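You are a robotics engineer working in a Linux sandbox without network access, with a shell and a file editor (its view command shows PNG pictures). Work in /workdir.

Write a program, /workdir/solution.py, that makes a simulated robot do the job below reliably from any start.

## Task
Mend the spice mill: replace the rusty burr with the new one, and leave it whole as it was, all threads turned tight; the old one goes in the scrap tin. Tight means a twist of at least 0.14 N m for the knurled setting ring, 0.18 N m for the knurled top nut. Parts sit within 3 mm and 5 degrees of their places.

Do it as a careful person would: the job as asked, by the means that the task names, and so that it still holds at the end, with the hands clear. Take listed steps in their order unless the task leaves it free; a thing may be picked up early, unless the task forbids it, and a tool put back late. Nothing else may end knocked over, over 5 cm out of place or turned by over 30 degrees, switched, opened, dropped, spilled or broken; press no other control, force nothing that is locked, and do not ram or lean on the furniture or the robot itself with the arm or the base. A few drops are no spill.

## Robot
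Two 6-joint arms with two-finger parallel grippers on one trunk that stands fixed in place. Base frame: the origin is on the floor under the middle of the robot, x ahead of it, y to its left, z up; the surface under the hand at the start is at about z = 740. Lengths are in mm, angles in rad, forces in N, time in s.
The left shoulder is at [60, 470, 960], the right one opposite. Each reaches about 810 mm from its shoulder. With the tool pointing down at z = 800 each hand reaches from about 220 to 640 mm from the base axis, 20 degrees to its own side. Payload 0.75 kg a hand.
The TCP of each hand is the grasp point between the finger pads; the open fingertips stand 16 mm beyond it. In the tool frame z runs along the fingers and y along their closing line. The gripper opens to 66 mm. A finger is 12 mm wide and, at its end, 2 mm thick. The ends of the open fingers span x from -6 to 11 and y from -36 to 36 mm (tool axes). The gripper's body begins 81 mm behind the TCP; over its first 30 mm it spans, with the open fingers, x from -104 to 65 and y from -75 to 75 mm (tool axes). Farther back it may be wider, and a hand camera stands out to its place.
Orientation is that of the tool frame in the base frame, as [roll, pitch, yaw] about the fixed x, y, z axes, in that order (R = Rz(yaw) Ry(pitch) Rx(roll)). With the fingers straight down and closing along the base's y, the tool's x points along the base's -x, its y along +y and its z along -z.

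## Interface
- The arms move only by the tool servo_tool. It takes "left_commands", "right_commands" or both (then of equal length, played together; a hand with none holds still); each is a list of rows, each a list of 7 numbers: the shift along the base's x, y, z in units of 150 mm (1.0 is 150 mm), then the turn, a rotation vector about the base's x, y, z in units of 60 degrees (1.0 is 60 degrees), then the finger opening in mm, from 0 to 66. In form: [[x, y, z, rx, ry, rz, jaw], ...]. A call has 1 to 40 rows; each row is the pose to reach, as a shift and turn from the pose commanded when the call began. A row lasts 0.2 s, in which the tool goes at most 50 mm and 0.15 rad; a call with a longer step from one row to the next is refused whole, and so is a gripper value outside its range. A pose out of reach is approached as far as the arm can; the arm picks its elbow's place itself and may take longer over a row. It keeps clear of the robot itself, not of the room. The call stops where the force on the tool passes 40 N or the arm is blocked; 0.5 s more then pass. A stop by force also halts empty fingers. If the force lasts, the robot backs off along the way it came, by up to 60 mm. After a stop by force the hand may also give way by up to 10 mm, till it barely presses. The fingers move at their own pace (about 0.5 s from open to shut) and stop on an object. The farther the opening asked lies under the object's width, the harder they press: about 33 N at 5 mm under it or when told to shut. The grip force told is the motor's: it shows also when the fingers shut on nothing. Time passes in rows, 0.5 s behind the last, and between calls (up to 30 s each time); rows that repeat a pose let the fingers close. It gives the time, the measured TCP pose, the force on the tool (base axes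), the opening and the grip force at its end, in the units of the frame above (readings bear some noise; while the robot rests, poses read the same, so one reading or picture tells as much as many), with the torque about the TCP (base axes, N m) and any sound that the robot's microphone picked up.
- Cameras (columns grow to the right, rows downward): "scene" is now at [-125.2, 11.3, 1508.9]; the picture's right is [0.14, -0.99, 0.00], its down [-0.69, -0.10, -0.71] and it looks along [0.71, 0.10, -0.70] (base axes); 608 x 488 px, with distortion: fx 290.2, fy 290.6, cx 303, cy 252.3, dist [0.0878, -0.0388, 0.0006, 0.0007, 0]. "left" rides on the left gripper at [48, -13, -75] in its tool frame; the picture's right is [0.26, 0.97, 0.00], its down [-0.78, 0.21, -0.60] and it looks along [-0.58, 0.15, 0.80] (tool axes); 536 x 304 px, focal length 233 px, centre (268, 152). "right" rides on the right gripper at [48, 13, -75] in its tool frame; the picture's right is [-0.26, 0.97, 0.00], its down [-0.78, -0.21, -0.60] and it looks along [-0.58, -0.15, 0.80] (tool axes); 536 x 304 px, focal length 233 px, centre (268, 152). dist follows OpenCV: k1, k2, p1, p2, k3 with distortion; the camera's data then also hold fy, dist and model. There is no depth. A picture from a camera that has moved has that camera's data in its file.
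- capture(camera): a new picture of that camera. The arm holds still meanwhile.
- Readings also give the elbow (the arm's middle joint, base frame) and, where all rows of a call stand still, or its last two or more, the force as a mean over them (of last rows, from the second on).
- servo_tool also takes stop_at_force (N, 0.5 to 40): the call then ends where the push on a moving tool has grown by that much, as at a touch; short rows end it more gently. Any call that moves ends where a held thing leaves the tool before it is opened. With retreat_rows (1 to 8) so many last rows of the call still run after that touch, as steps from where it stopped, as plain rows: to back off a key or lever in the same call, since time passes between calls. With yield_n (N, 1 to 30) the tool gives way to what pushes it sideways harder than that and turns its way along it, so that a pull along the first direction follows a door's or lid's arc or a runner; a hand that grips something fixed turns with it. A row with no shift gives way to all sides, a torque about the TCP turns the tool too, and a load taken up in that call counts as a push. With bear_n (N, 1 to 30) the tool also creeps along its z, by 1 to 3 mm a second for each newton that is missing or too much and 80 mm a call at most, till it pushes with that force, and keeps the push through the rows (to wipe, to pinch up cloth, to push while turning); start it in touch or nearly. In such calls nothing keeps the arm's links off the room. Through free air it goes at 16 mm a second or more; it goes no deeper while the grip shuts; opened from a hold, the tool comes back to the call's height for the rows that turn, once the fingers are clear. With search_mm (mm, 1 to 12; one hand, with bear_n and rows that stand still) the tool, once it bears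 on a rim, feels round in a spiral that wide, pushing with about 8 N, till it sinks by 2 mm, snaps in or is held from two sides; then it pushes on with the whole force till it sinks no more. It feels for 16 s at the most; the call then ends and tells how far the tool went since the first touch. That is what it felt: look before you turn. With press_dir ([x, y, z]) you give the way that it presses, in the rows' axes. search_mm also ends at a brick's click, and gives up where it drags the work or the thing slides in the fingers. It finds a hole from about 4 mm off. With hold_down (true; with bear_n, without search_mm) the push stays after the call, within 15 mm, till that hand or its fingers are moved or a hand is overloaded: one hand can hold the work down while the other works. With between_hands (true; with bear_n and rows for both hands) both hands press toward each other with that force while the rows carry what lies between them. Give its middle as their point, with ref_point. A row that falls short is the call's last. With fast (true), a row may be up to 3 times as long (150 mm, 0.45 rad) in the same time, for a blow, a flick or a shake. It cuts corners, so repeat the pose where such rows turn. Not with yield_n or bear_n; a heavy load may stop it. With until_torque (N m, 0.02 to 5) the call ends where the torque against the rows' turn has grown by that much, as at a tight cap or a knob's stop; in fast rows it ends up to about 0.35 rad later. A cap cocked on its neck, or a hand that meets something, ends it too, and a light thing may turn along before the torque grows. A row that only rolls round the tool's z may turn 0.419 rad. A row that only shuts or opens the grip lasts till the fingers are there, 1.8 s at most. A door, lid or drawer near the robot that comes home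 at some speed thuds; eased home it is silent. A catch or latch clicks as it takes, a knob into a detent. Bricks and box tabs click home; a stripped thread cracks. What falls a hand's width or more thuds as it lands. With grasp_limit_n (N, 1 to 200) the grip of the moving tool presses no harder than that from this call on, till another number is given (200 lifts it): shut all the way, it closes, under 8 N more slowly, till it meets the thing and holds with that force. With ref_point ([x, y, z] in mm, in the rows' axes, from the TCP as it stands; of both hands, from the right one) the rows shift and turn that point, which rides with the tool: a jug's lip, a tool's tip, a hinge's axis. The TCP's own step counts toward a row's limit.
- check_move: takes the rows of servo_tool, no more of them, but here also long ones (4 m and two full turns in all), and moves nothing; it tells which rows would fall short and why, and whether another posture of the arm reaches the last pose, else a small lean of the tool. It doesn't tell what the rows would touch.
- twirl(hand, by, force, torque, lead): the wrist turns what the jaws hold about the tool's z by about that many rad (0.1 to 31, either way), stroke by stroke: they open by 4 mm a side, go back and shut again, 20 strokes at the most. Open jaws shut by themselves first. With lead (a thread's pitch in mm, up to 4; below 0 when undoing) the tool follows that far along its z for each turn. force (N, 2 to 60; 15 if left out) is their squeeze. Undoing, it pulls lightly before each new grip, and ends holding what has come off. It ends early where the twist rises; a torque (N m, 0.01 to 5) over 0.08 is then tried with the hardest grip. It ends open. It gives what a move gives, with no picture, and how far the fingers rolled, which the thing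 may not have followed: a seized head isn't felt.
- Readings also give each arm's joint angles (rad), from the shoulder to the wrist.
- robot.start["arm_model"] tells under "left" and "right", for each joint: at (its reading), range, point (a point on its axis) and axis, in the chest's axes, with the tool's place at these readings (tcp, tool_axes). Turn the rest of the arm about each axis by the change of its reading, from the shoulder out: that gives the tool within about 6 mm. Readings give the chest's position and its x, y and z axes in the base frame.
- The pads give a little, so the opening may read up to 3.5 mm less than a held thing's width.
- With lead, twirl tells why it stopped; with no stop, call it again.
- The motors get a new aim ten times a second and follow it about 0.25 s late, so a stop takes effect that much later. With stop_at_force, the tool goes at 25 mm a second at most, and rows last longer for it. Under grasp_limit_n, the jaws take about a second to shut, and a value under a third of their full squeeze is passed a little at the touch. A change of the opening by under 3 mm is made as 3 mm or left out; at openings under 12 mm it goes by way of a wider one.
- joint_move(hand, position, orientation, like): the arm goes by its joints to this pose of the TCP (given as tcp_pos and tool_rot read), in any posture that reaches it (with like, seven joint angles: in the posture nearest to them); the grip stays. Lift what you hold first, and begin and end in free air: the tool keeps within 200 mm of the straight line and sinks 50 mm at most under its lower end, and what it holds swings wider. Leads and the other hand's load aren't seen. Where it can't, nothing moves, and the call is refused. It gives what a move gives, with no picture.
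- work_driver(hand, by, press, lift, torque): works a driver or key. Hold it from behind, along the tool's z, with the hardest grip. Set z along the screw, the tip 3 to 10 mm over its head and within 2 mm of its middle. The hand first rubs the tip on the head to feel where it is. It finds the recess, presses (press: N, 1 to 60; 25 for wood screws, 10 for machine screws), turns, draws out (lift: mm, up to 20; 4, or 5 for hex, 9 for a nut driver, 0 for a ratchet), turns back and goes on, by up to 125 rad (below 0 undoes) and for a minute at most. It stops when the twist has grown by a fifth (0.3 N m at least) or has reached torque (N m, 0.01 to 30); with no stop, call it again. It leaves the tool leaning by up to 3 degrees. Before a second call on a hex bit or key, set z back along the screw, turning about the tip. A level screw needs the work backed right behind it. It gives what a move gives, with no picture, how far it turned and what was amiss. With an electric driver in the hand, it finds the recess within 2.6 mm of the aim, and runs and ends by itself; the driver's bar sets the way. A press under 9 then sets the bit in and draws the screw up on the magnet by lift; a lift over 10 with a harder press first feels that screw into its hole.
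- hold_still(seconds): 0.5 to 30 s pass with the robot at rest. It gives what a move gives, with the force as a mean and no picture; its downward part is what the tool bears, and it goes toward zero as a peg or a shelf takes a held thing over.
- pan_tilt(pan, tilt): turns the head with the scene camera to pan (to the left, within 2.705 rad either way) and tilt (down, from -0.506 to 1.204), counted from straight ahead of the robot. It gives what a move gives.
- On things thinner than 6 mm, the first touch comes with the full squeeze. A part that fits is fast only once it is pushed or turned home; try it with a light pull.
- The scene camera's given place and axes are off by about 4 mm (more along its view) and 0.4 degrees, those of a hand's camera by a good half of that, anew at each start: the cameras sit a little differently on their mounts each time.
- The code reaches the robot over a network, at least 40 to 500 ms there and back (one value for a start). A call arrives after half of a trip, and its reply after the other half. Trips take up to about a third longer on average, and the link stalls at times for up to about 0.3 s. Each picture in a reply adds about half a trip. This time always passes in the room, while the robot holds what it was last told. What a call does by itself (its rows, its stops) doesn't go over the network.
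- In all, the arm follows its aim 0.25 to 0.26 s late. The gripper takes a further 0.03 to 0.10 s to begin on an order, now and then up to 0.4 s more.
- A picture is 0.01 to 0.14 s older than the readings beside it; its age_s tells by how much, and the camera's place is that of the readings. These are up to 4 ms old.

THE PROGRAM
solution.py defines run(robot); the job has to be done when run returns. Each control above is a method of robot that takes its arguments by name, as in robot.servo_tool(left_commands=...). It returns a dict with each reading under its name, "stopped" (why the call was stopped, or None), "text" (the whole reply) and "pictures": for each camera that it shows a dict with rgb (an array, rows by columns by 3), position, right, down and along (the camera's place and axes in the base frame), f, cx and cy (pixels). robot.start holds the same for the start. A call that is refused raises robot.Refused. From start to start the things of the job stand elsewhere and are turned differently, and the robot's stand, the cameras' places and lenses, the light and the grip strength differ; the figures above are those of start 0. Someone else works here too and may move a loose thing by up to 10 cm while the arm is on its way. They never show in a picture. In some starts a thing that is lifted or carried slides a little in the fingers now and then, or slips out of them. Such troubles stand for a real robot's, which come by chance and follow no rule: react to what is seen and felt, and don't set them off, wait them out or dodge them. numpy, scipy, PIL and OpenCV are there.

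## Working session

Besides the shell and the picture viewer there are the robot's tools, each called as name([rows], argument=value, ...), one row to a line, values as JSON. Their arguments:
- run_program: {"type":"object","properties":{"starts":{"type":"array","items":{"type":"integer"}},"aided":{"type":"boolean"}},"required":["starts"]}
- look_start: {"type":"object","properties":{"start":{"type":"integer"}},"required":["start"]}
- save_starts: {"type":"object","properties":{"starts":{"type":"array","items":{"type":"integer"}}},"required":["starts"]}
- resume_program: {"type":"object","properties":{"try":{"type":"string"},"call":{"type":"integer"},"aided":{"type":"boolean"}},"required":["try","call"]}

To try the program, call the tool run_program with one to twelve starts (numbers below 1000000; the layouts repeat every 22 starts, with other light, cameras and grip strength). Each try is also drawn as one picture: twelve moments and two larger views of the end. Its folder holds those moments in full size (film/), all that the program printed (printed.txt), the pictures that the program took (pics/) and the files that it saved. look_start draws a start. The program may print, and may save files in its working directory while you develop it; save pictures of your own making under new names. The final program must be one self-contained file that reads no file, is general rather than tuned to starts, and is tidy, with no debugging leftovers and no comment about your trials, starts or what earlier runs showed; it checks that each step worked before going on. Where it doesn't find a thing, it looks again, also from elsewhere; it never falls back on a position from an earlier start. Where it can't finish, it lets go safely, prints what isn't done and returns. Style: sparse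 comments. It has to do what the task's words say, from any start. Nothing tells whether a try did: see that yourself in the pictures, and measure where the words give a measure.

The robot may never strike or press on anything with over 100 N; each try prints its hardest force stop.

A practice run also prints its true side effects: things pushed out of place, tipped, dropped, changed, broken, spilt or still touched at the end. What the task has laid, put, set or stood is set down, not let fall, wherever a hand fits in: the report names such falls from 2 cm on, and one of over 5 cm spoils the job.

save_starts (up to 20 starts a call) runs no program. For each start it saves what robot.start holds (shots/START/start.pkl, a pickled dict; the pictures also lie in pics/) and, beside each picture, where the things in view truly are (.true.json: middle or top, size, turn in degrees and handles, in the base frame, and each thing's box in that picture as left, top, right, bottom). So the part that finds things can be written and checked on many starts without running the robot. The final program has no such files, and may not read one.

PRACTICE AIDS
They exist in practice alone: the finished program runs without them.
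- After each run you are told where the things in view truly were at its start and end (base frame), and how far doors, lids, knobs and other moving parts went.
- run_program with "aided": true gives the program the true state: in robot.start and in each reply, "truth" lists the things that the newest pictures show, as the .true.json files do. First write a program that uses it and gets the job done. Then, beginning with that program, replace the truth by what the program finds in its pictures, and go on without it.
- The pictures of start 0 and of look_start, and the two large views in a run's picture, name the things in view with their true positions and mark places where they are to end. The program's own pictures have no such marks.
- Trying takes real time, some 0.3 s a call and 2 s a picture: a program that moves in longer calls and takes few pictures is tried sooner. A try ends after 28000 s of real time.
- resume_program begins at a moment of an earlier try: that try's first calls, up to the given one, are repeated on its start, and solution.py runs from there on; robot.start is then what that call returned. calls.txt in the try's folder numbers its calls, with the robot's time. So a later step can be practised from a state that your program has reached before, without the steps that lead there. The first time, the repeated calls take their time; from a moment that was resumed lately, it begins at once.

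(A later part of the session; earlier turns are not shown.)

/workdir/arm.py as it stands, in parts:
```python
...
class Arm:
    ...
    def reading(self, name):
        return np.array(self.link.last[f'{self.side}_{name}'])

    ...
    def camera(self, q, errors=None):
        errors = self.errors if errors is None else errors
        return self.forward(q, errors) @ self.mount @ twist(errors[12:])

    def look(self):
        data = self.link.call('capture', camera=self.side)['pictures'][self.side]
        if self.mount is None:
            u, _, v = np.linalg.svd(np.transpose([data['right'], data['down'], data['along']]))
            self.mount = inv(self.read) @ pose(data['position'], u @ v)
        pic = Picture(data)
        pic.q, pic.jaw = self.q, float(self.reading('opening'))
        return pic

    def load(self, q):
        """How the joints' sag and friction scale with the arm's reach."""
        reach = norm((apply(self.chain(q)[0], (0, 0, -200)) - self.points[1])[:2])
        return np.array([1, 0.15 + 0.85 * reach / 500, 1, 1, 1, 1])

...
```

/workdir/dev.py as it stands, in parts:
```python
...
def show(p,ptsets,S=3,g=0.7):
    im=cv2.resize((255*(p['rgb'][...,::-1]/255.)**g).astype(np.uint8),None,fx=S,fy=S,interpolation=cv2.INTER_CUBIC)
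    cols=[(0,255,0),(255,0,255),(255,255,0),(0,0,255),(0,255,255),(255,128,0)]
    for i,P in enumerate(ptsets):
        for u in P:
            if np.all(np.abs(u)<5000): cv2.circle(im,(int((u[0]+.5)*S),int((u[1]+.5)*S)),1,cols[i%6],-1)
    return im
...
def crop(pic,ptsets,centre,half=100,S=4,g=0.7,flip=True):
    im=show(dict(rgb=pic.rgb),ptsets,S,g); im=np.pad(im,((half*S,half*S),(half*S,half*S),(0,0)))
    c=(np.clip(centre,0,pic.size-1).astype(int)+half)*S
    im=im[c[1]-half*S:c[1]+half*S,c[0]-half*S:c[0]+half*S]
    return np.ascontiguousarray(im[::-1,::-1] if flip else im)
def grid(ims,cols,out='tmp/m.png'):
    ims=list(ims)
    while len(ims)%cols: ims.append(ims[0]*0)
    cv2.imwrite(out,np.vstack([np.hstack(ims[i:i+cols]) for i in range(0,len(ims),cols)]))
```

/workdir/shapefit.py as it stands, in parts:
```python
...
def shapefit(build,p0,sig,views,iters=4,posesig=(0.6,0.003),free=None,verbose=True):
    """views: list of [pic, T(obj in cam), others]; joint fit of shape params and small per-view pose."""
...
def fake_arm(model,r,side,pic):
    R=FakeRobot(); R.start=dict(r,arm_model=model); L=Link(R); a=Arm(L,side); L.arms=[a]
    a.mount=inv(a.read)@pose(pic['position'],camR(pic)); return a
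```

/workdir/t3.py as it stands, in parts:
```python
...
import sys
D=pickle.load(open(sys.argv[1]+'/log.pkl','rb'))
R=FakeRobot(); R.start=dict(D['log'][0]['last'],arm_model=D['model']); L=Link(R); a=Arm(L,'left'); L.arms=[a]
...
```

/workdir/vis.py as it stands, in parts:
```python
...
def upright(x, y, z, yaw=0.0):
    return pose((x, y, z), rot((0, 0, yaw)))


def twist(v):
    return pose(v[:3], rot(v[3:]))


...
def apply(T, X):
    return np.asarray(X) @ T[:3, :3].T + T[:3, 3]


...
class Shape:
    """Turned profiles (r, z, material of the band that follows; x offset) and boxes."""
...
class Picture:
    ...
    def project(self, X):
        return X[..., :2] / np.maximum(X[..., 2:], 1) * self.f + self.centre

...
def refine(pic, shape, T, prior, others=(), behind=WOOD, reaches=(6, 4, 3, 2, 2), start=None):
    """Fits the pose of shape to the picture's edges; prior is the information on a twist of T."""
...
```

```bash
cd /workdir && cat > t8.py <<'E'
from shapefit import *
import sys
ims=[]
for spec in sys.argv[1:]:
    run,tag,*idx=spec.split(':'); D=pickle.load(open(glob.glob('runs/%s_*'%run)[0]+'/log.pkl','rb'))
    P=[list(l['r']['pictures'].values())[0]['rgb'] for l in D['log'] if l['name']=='capture' and l['tag']==tag]
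    for i in (map(int,idx[0].split(',')) if idx else range(len(P))):
        im=np.ascontiguousarray(show(dict(rgb=P[i][::-1,::-1]),[],S=1)); cv2.putText(im,'%s %d'%(tag,i),(4,14),0,0.5,(0,255,255)); ims.append(im)
grid(ims,3)
E
python3 t8.py 013:burrheld:0,2,3,4 012:hopperheld:0,3,5 015:nutheld:0,1,2 015:nutpre 015:crankpre 015:crankheld:2 015:crankback 015:ringback
```

```text
(no output)
```

View /workdir/tmp/m.png

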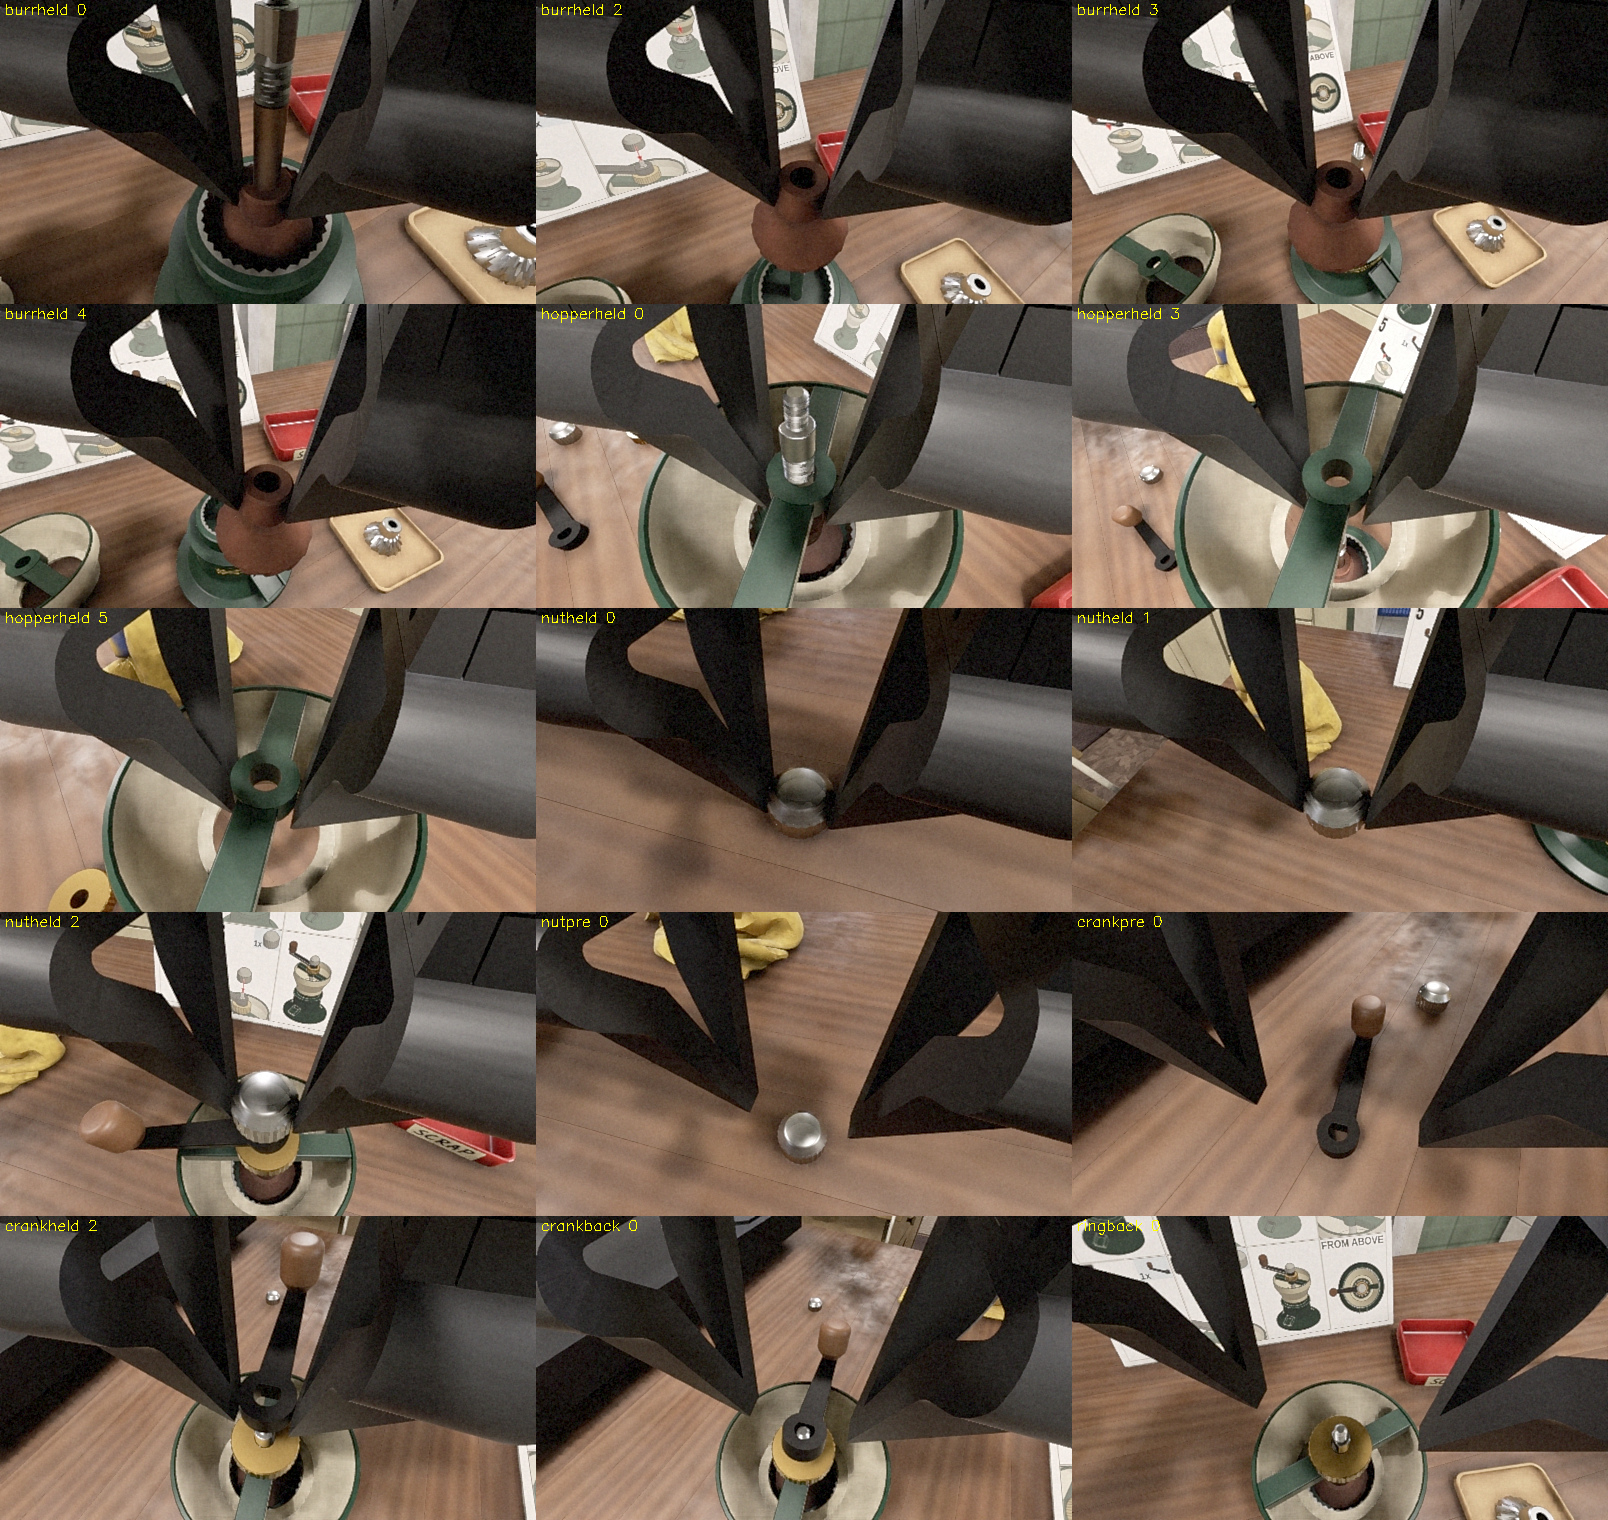

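```bash
cd /workdir && cat > mkdata.py <<'E'
from shapefit import *
caps=[]
for run in ['008','009','010','011','012','013','014','015']:
    D=pickle.load(open(glob.glob('runs/%s_*'%run)[0]+'/log.pkl','rb'))
    for i,l in enumerate(D['log']):
        if l['name']=='capture' and 'left' in l['r']['pictures']:
            d=l['r']['pictures']['left']; a=fake_arm(D['model'],l['last'],'left',d)
            caps.append(dict(run=run,i=i,tag=l['tag'],pic=d,q=a.q,jaw=float(a.reading('opening')),grip=float(a.reading('finger_force')),truth={t['name']:t for t in l['r'].get('truth',[])},last=l['last'],mount=a.mount))
pickle.dump(dict(model=D['model'],caps=caps),open('tmp/data1.pkl','wb')); print(len(caps))
from collections import Counter; print(Counter((c['run'],c['tag']) for c in caps))
E
python3 mkdata.py; cat > t9.py <<'E'
from shapefit import *
D=pickle.load(open('tmp/data1.pkl','rb')); p,errors,place=pickle.load(open('tmp/fit1.pkl','rb'))
c=D['caps'][0]; M=c['mount']@twist(errors[12:]); pic=Picture(c['pic']); print(c['mount'],errors[12:],pic.f,pic.centre)
def tri(uvs,jaws,s):
    f=lambda X:np.concatenate([pic.project(apply(inv(M),X+[0,s*j/2,0]))-(np.array([535,303])-u) for u,j in zip(uvs,jaws)])
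    r=least_squares(f,np.array([0,0,0.])); return r.x*[1,s,1],np.abs(r.fun).max()
for s in (1,-1):
    print(s,'A tip',tri([(185,191),(232,210)],[66,24.9],s),'A kink',tri([(48,118),(129,134)],[66,24.9],s),'B tip',tri([(347,235),(292,222)],[66,24.9],s))
E
python3 t9.py
```

```text
175
Counter({('015', ''): 43, ('011', ''): 16, ('014', ''): 14, ('009', ''): 9, ('010', ''): 8, ('013', ''): 8, ('012', 'hopperheld'): 6, ('012', 'burr'): 6, ('013', 'burrheld'): 6, ('008', ''): 5, ('009', 'nut'): 5, ('009', 'crank'): 5, ('010', 'crank'): 5, ('010', 'ring'): 5, ('011', 'hopper'): 5, ('011', 'ringheld'): 4, ('012', ''): 4, ('015', 'nutheld'): 4, ('010', 'crankheld'): 3, ('011', 'ringtable'): 3, ('015', 'crankheld'): 3, ('012', 'hoppertable'): 2, ('014', 'hopperheld'): 2, ('015', 'ringback'): 1, ('015', 'crankpre'): 1, ('015', 'crankback'): 1, ('015', 'nutpre'): 1})
[[  0.26  -0.77  -0.58  48.49]
 [  0.97   0.21   0.15 -12.37]
 [ -0.    -0.6    0.8  -74.67]
 [  0.     0.     0.     1.  ]] [ 0.48  3.59  5.49  0.   -0.   -0.  ] 232.9 [268. 152.]
1 A tip (array([10.98, -0.83, 12.44]), np.float64(3.266373293710899)) A kink (array([ 19.31,  13.44, -35.1 ]), np.float64(1.0880870883656826)) B tip (array([-1489187.26,  -531412.15,  3955432.96]), np.float64(27.500646786764094))
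-1 A tip (array([-1389102.93, -1404067.95,  3718626.92]), np.float64(23.500563925538586)) A kink (array([-2326106.38, -4601505.78,  3718612.99]), np.float64(40.500442304848775)) B tip (array([ 9.68, -0.82, 15.16]), np.float64(0.5672873532363951))
```

```bash
cd /workdir && cat > t9.py <<'E'
from shapefit import *
D=pickle.load(open('tmp/data1.pkl','rb')); p,errors,place=pickle.load(open('tmp/fit1.pkl','rb'))
c=D['caps'][0]; M=c['mount']@twist(errors[12:])
FINGER=[[(11,0,16),(11,2,16),(-2,0,16),(-2,2,16),(19.5,0,-35),(19.5,14,-35),(-16,0,-35),(-16,14,-35)],
        [(19.5,0,-35),(19.5,14,-35),(-16,0,-35),(-30,0,-80),(24,0,-62),(24,60,-50),(-30,60,-80),(10,60,-35)]]
def mask(pic,jaw):
    m=np.zeros(pic.rgb.shape[:2],np.uint8)
    for s in (1,-1):
        for h in FINGER:
            X=(np.array(h,float)+[0,jaw/2,0])*[1,s,1]; Y=apply(inv(M),X); Y[:,2]=np.maximum(Y[:,2],5)
            cv2.fillConvexPoly(m,cv2.convexHull(np.int32(np.round(pic.project(Y)))),1)
    return m
ims=[]
for tag,k in (('crankpre',0),('nutpre',0),('nutheld',0),('ringheld',3),('burrheld',2),('ring',2)):
    c=[c for c in D['caps'] if c['tag']==tag][k]; pic=Picture(c['pic']); m=mask(pic,c['jaw'])
    im=show(dict(rgb=pic.rgb),[],S=1,g=0.5); im[cv2.morphologyEx(m,cv2.MORPH_GRADIENT,np.ones((2,2)))>0]=(0,255,0); ims.append(cv2.resize(im[::-1,::-1],None,fx=1.5,fy=1.5))
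grid(ims,2)
E
python3 t9.py
```

```text
(no output)
```

View /workdir/tmp/m.png

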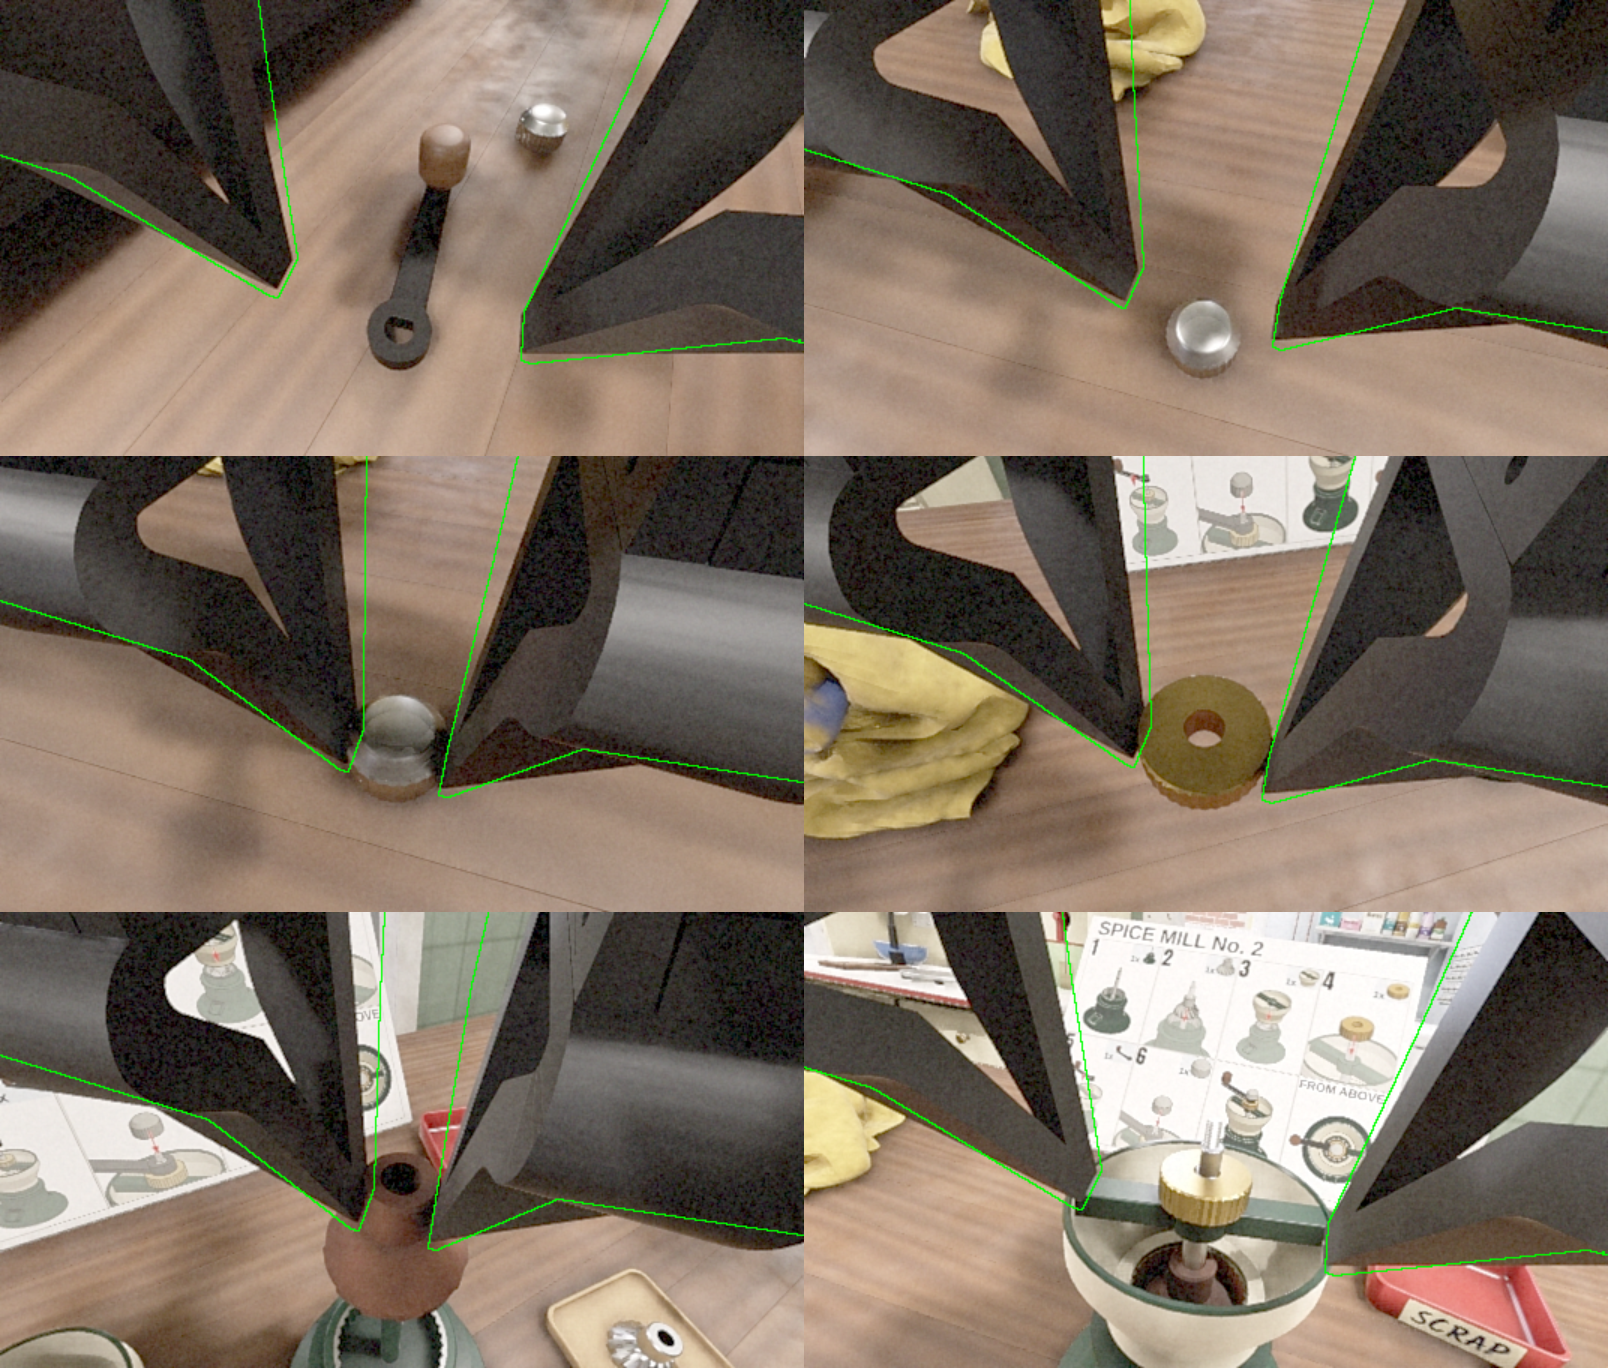

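```bash
cd /workdir && cat > pmodels.py <<'E'
from shapefit import *
G,C,B,S,K,R,U=GREEN,CREAM,BRASS,STEEL,BLACK,RUST,UNKNOWN
def P(p): return type('P',(),p)
def body(p):
    g=P(p); return [(0,[(66,0,G),(66,g.zb,G),(g.r1,12,G),(g.r2,22,G),(g.r3,36,G),(g.r4,58,G),(g.rn,g.zn0,G),(g.rn,g.zn1,G),(g.rc,g.zc0,G),(g.rc,g.zc1,G),(g.rc2,g.zt,G),(g.s1,g.zt,S),(g.s0,g.zt,K),(g.s0,70,K),(5,70,U),(5,161,U),(3,161,U),(3,172,U),(0,172,U)])],[(-13,13,-70,-36,14,34,U)]
def burr(p,m=R):
    g=P(p); return [(0,[(0,0,m),(g.r0,0,m),(g.r0,g.z0,m),(g.r1,12,m),(g.r2,g.z2,m),(g.rh,g.z2,m),(g.rh,34,m),(g.rb,34,K),(g.rb,0,K)])],[]
def hopper(p):
    g=P(p); return [(0,[(34.5,12,C),(34.5,0,C),(g.h0,0,C),(g.h1,g.z1,C),(g.h2,28,C),(g.h3,38,C),(g.h4,g.z4,G),(g.ro,54.5,G),(51,56,G),(g.ri,g.zi,C),(45,36,C),(33,16,C),(g.ra,g.za,C),(g.ra,g.za-3,C),(34.5,12,C)]),
        (0,[(g.rb,g.bz0,G),(g.bo,g.bz0,G),(g.bo,56,G),(g.rb,56,U),(g.rb,g.bz0,U)])],[(9,49,-g.bw,g.bw,g.bz,g.bt,G),(-49,-9,-g.bw,g.bw,g.bz,g.bt,G)]
def ring(p):
    g=P(p); return [(0,[(g.rb,0,B),(g.r,0,B),(g.r,12,B),(g.rb,12,U),(g.rb,0,U)])],[]
def crank(p):
    g=P(p); return [(0,[(5.5,0,K),(g.r,0,K),(g.r,g.h,K),(5.5,g.h,U),(5.5,0,U)]),(-g.kx,[(6,g.z1,U),(11.5,12,U),(11.5,30,U),(9,33,U),(0,33,U)])],[(-g.l,-8,-g.w,g.w,g.z0,g.z1,K)]
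def nut(p):
    g=P(p); return [(0,[(0,0,U),(g.r,0,U),(g.r,g.z1,S),(g.r2,g.z2,S),(g.r3,18,S),(0,18.5,S)])],[]
P0=dict(body=dict(zb=5.7,r1=57,r2=43,r3=37,r4=37,rn=42,zn0=63,zn1=69,rc=33.5,zc0=73,zc1=88,rc2=31,zt=90,s1=27,s0=24.5),
 burr=dict(r0=23,z0=3,r1=18,r2=12.5,z2=20,rh=10,rb=5.75),
 hopper=dict(h0=39.6,h1=39.9,z1=16,h2=47.3,h3=51,h4=51.5,z4=53,ro=52,ri=49.3,zi=54.7,ra=26,za=10,rb=5.6,bo=11.8,bz0=42,bw=6.3,bz=46,bt=56),
 ring=dict(r=17.7,rb=5.5),crank=dict(r=10.6,h=11.3,kx=80,l=86,w=6.2,z0=1,z1=5),nut=dict(r=13,z1=11.8,r2=10.3,z2=16.3,r3=6))
BUILD=dict(body=body,burr=burr,hopper=hopper,ring=ring,crank=crank,nut=nut)
NAMES=dict(body='spice mill body',burr='rusty burr',hopper='mill hopper',ring='knurled setting ring',crank='mill crank',nut='knurled top nut')
def shape(n,p): return Shape(*BUILD[n](p))
def true_pose(n,t):
    x,y,z=t['centre']; yaw=np.radians(t['yaw']); h=dict(body=172,burr=34,hopper=56,ring=12,crank=33,nut=18.5)[n]
    if n=='crank': x+=40.3*np.cos(yaw); y+=40.3*np.sin(yaw)
    return upright(x,y,z-h/2,yaw)
FINGER=np.array([(10.5,0,15.5),(10.5,2,15.5),(-2,0,16),(25,60,-42),(23,18,-33),(-30,1,-80),(-30,60,-80),(22,1,-60)])
def finger_mask(pic,M,jaw,grip=0,grow=3):
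    m=np.zeros(pic.rgb.shape[:2],np.uint8)
    for s in (1,-1):
        Y=apply(inv(M),(FINGER+[0,jaw/2+(grip>10)*0.8,0])*[1,s,1]); Y[:,2]=np.maximum(Y[:,2],5)
        cv2.fillConvexPoly(m,cv2.convexHull(np.int32(np.round(pic.project(Y)))),1)
    return cv2.dilate(m,np.ones((2*grow+1,)*2,np.uint8))
E
cat > t10.py <<'E'
from pmodels import *
D=pickle.load(open('tmp/data1.pkl','rb')); _,errors,place=pickle.load(open('tmp/fit1.pkl','rb'))
c=D['caps'][0]; a=fake_arm(D['model'],c['last'],'left',c['pic']); a.errors=errors; M=a.mount@twist(errors[12:])
PP=dict(P0)
tags=dict(body=['burr','burrheld'],burr=['burr','burrheld'],hopper=['hopper','hoppertable','hopperheld','ring'],ring=['ringtable','ringheld','ring'],crank=['crank','crankpre','crankheld'],nut=['nut','nutpre','nutheld'])
fix=dict(hopper=dict(ro=.05,bt=.5),burr=dict(r0=.2),ring=dict(r=.15),nut=dict(r=.1),crank=dict(kx=.1,r=.3),body=dict())
ims=[]
for n in BUILD:
    views=[]
    for c in D['caps']:
        t=c['truth'].get(NAMES[n])
        if c['tag'] in tags[n] and t and t['tilt']<=1:
            pic=Picture(c['pic']); pic.hidden=finger_mask(pic,M,c['jaw'],c['grip']); W=inv(a.camera(c['q']))
            others=[(shape(m,PP[m]),W@true_pose(m,c['truth'][NAMES[m]])) for m in BUILD if m!=n and NAMES[m] in c['truth']]
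            f=refine(pic,shape(n,PP[n]),W@true_pose(n,t),np.diag([1/3**2]*3+[1/.01**2]*3),others,reaches=(10,6,4,3))
            if f and f.share>0.35: views.append([pic,f.pose,others])
    print(n,len(views)); PP[n]=shapefit(lambda p:shape(n,p),PP[n],fix[n],views,iters=5,posesig=(1,0.005),verbose=False)
    for pic,T,others in views[::max(1,len(views)//4)][:4]:
        f=refine(pic,shape(n,PP[n]),T,np.diag([1/1**2]*3+[1/.005**2]*3),others,reaches=(3,2)); X,uv,nn,sh,real=f.debug; ok=real&(abs(sh)<1)
        half=dict(body=100,hopper=100).get(n,50); ims.append(crop(pic,[uv[ok],uv[~ok]],uv.mean(0),half=half,S=200//half))
pickle.dump(PP,open('tmp/pp.pkl','wb')); grid(ims[:12],4,'tmp/m1.png'); grid(ims[12:],4,'tmp/m2.png')
E
time python3 t10.py
```

```text
body 12
{'zb': 5.9, 'r1': 57.0, 'r2': 43.0, 'r3': 37.0, 'r4': 37.0, 'rn': 42.2, 'zn0': 65.9, 'zn1': 68.3, 'rc': 32.2, 'zc0': 73.0, 'zc1': 87.2, 'rc2': 31.2, 'zt': 88.3, 's1': 27.7, 's0': 24.7}
weak: ['r1', 'r2', 'r3', 'r4', 'zn0', 'zc0']
burr 10
{'r0': 23.0, 'z0': 2.9, 'r1': 18.9, 'r2': 12.5, 'z2': 20.0, 'rh': 10.1, 'rb': 5.2}
weak: ['r2', 'z2']
hopper 20
{'h0': 37.7, 'h1': 39.8, 'z1': 16.0, 'h2': 46.3, 'h3': 52.1, 'h4': 51.3, 'z4': 53.2, 'ro': 52.0, 'ri': 49.5, 'zi': 54.4, 'ra': 26.6, 'za': 9.6, 'rb': 6.3, 'bo': 11.7, 'bz0': 43.0, 'bw': 6.4, 'bz': 44.1, 'bt': 54.7}
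weak: ['h1', 'z1', 'h2']
ring 12
{'r': 17.7, 'rb': 5.3}
weak: []
crank 9
{'r': 10.8, 'h': 10.6, 'kx': 80.0, 'l': 87.4, 'w': 6.3, 'z0': -0.1, 'z1': 3.7}
weak: []
nut 10
{'r': 13.1, 'z1': 11.9, 'r2': 10.0, 'z2': 16.5, 'r3': 6.5}
weak: ['r3']
real	0m35.556s
user	0m35.162s
sys	0m0.612s
```

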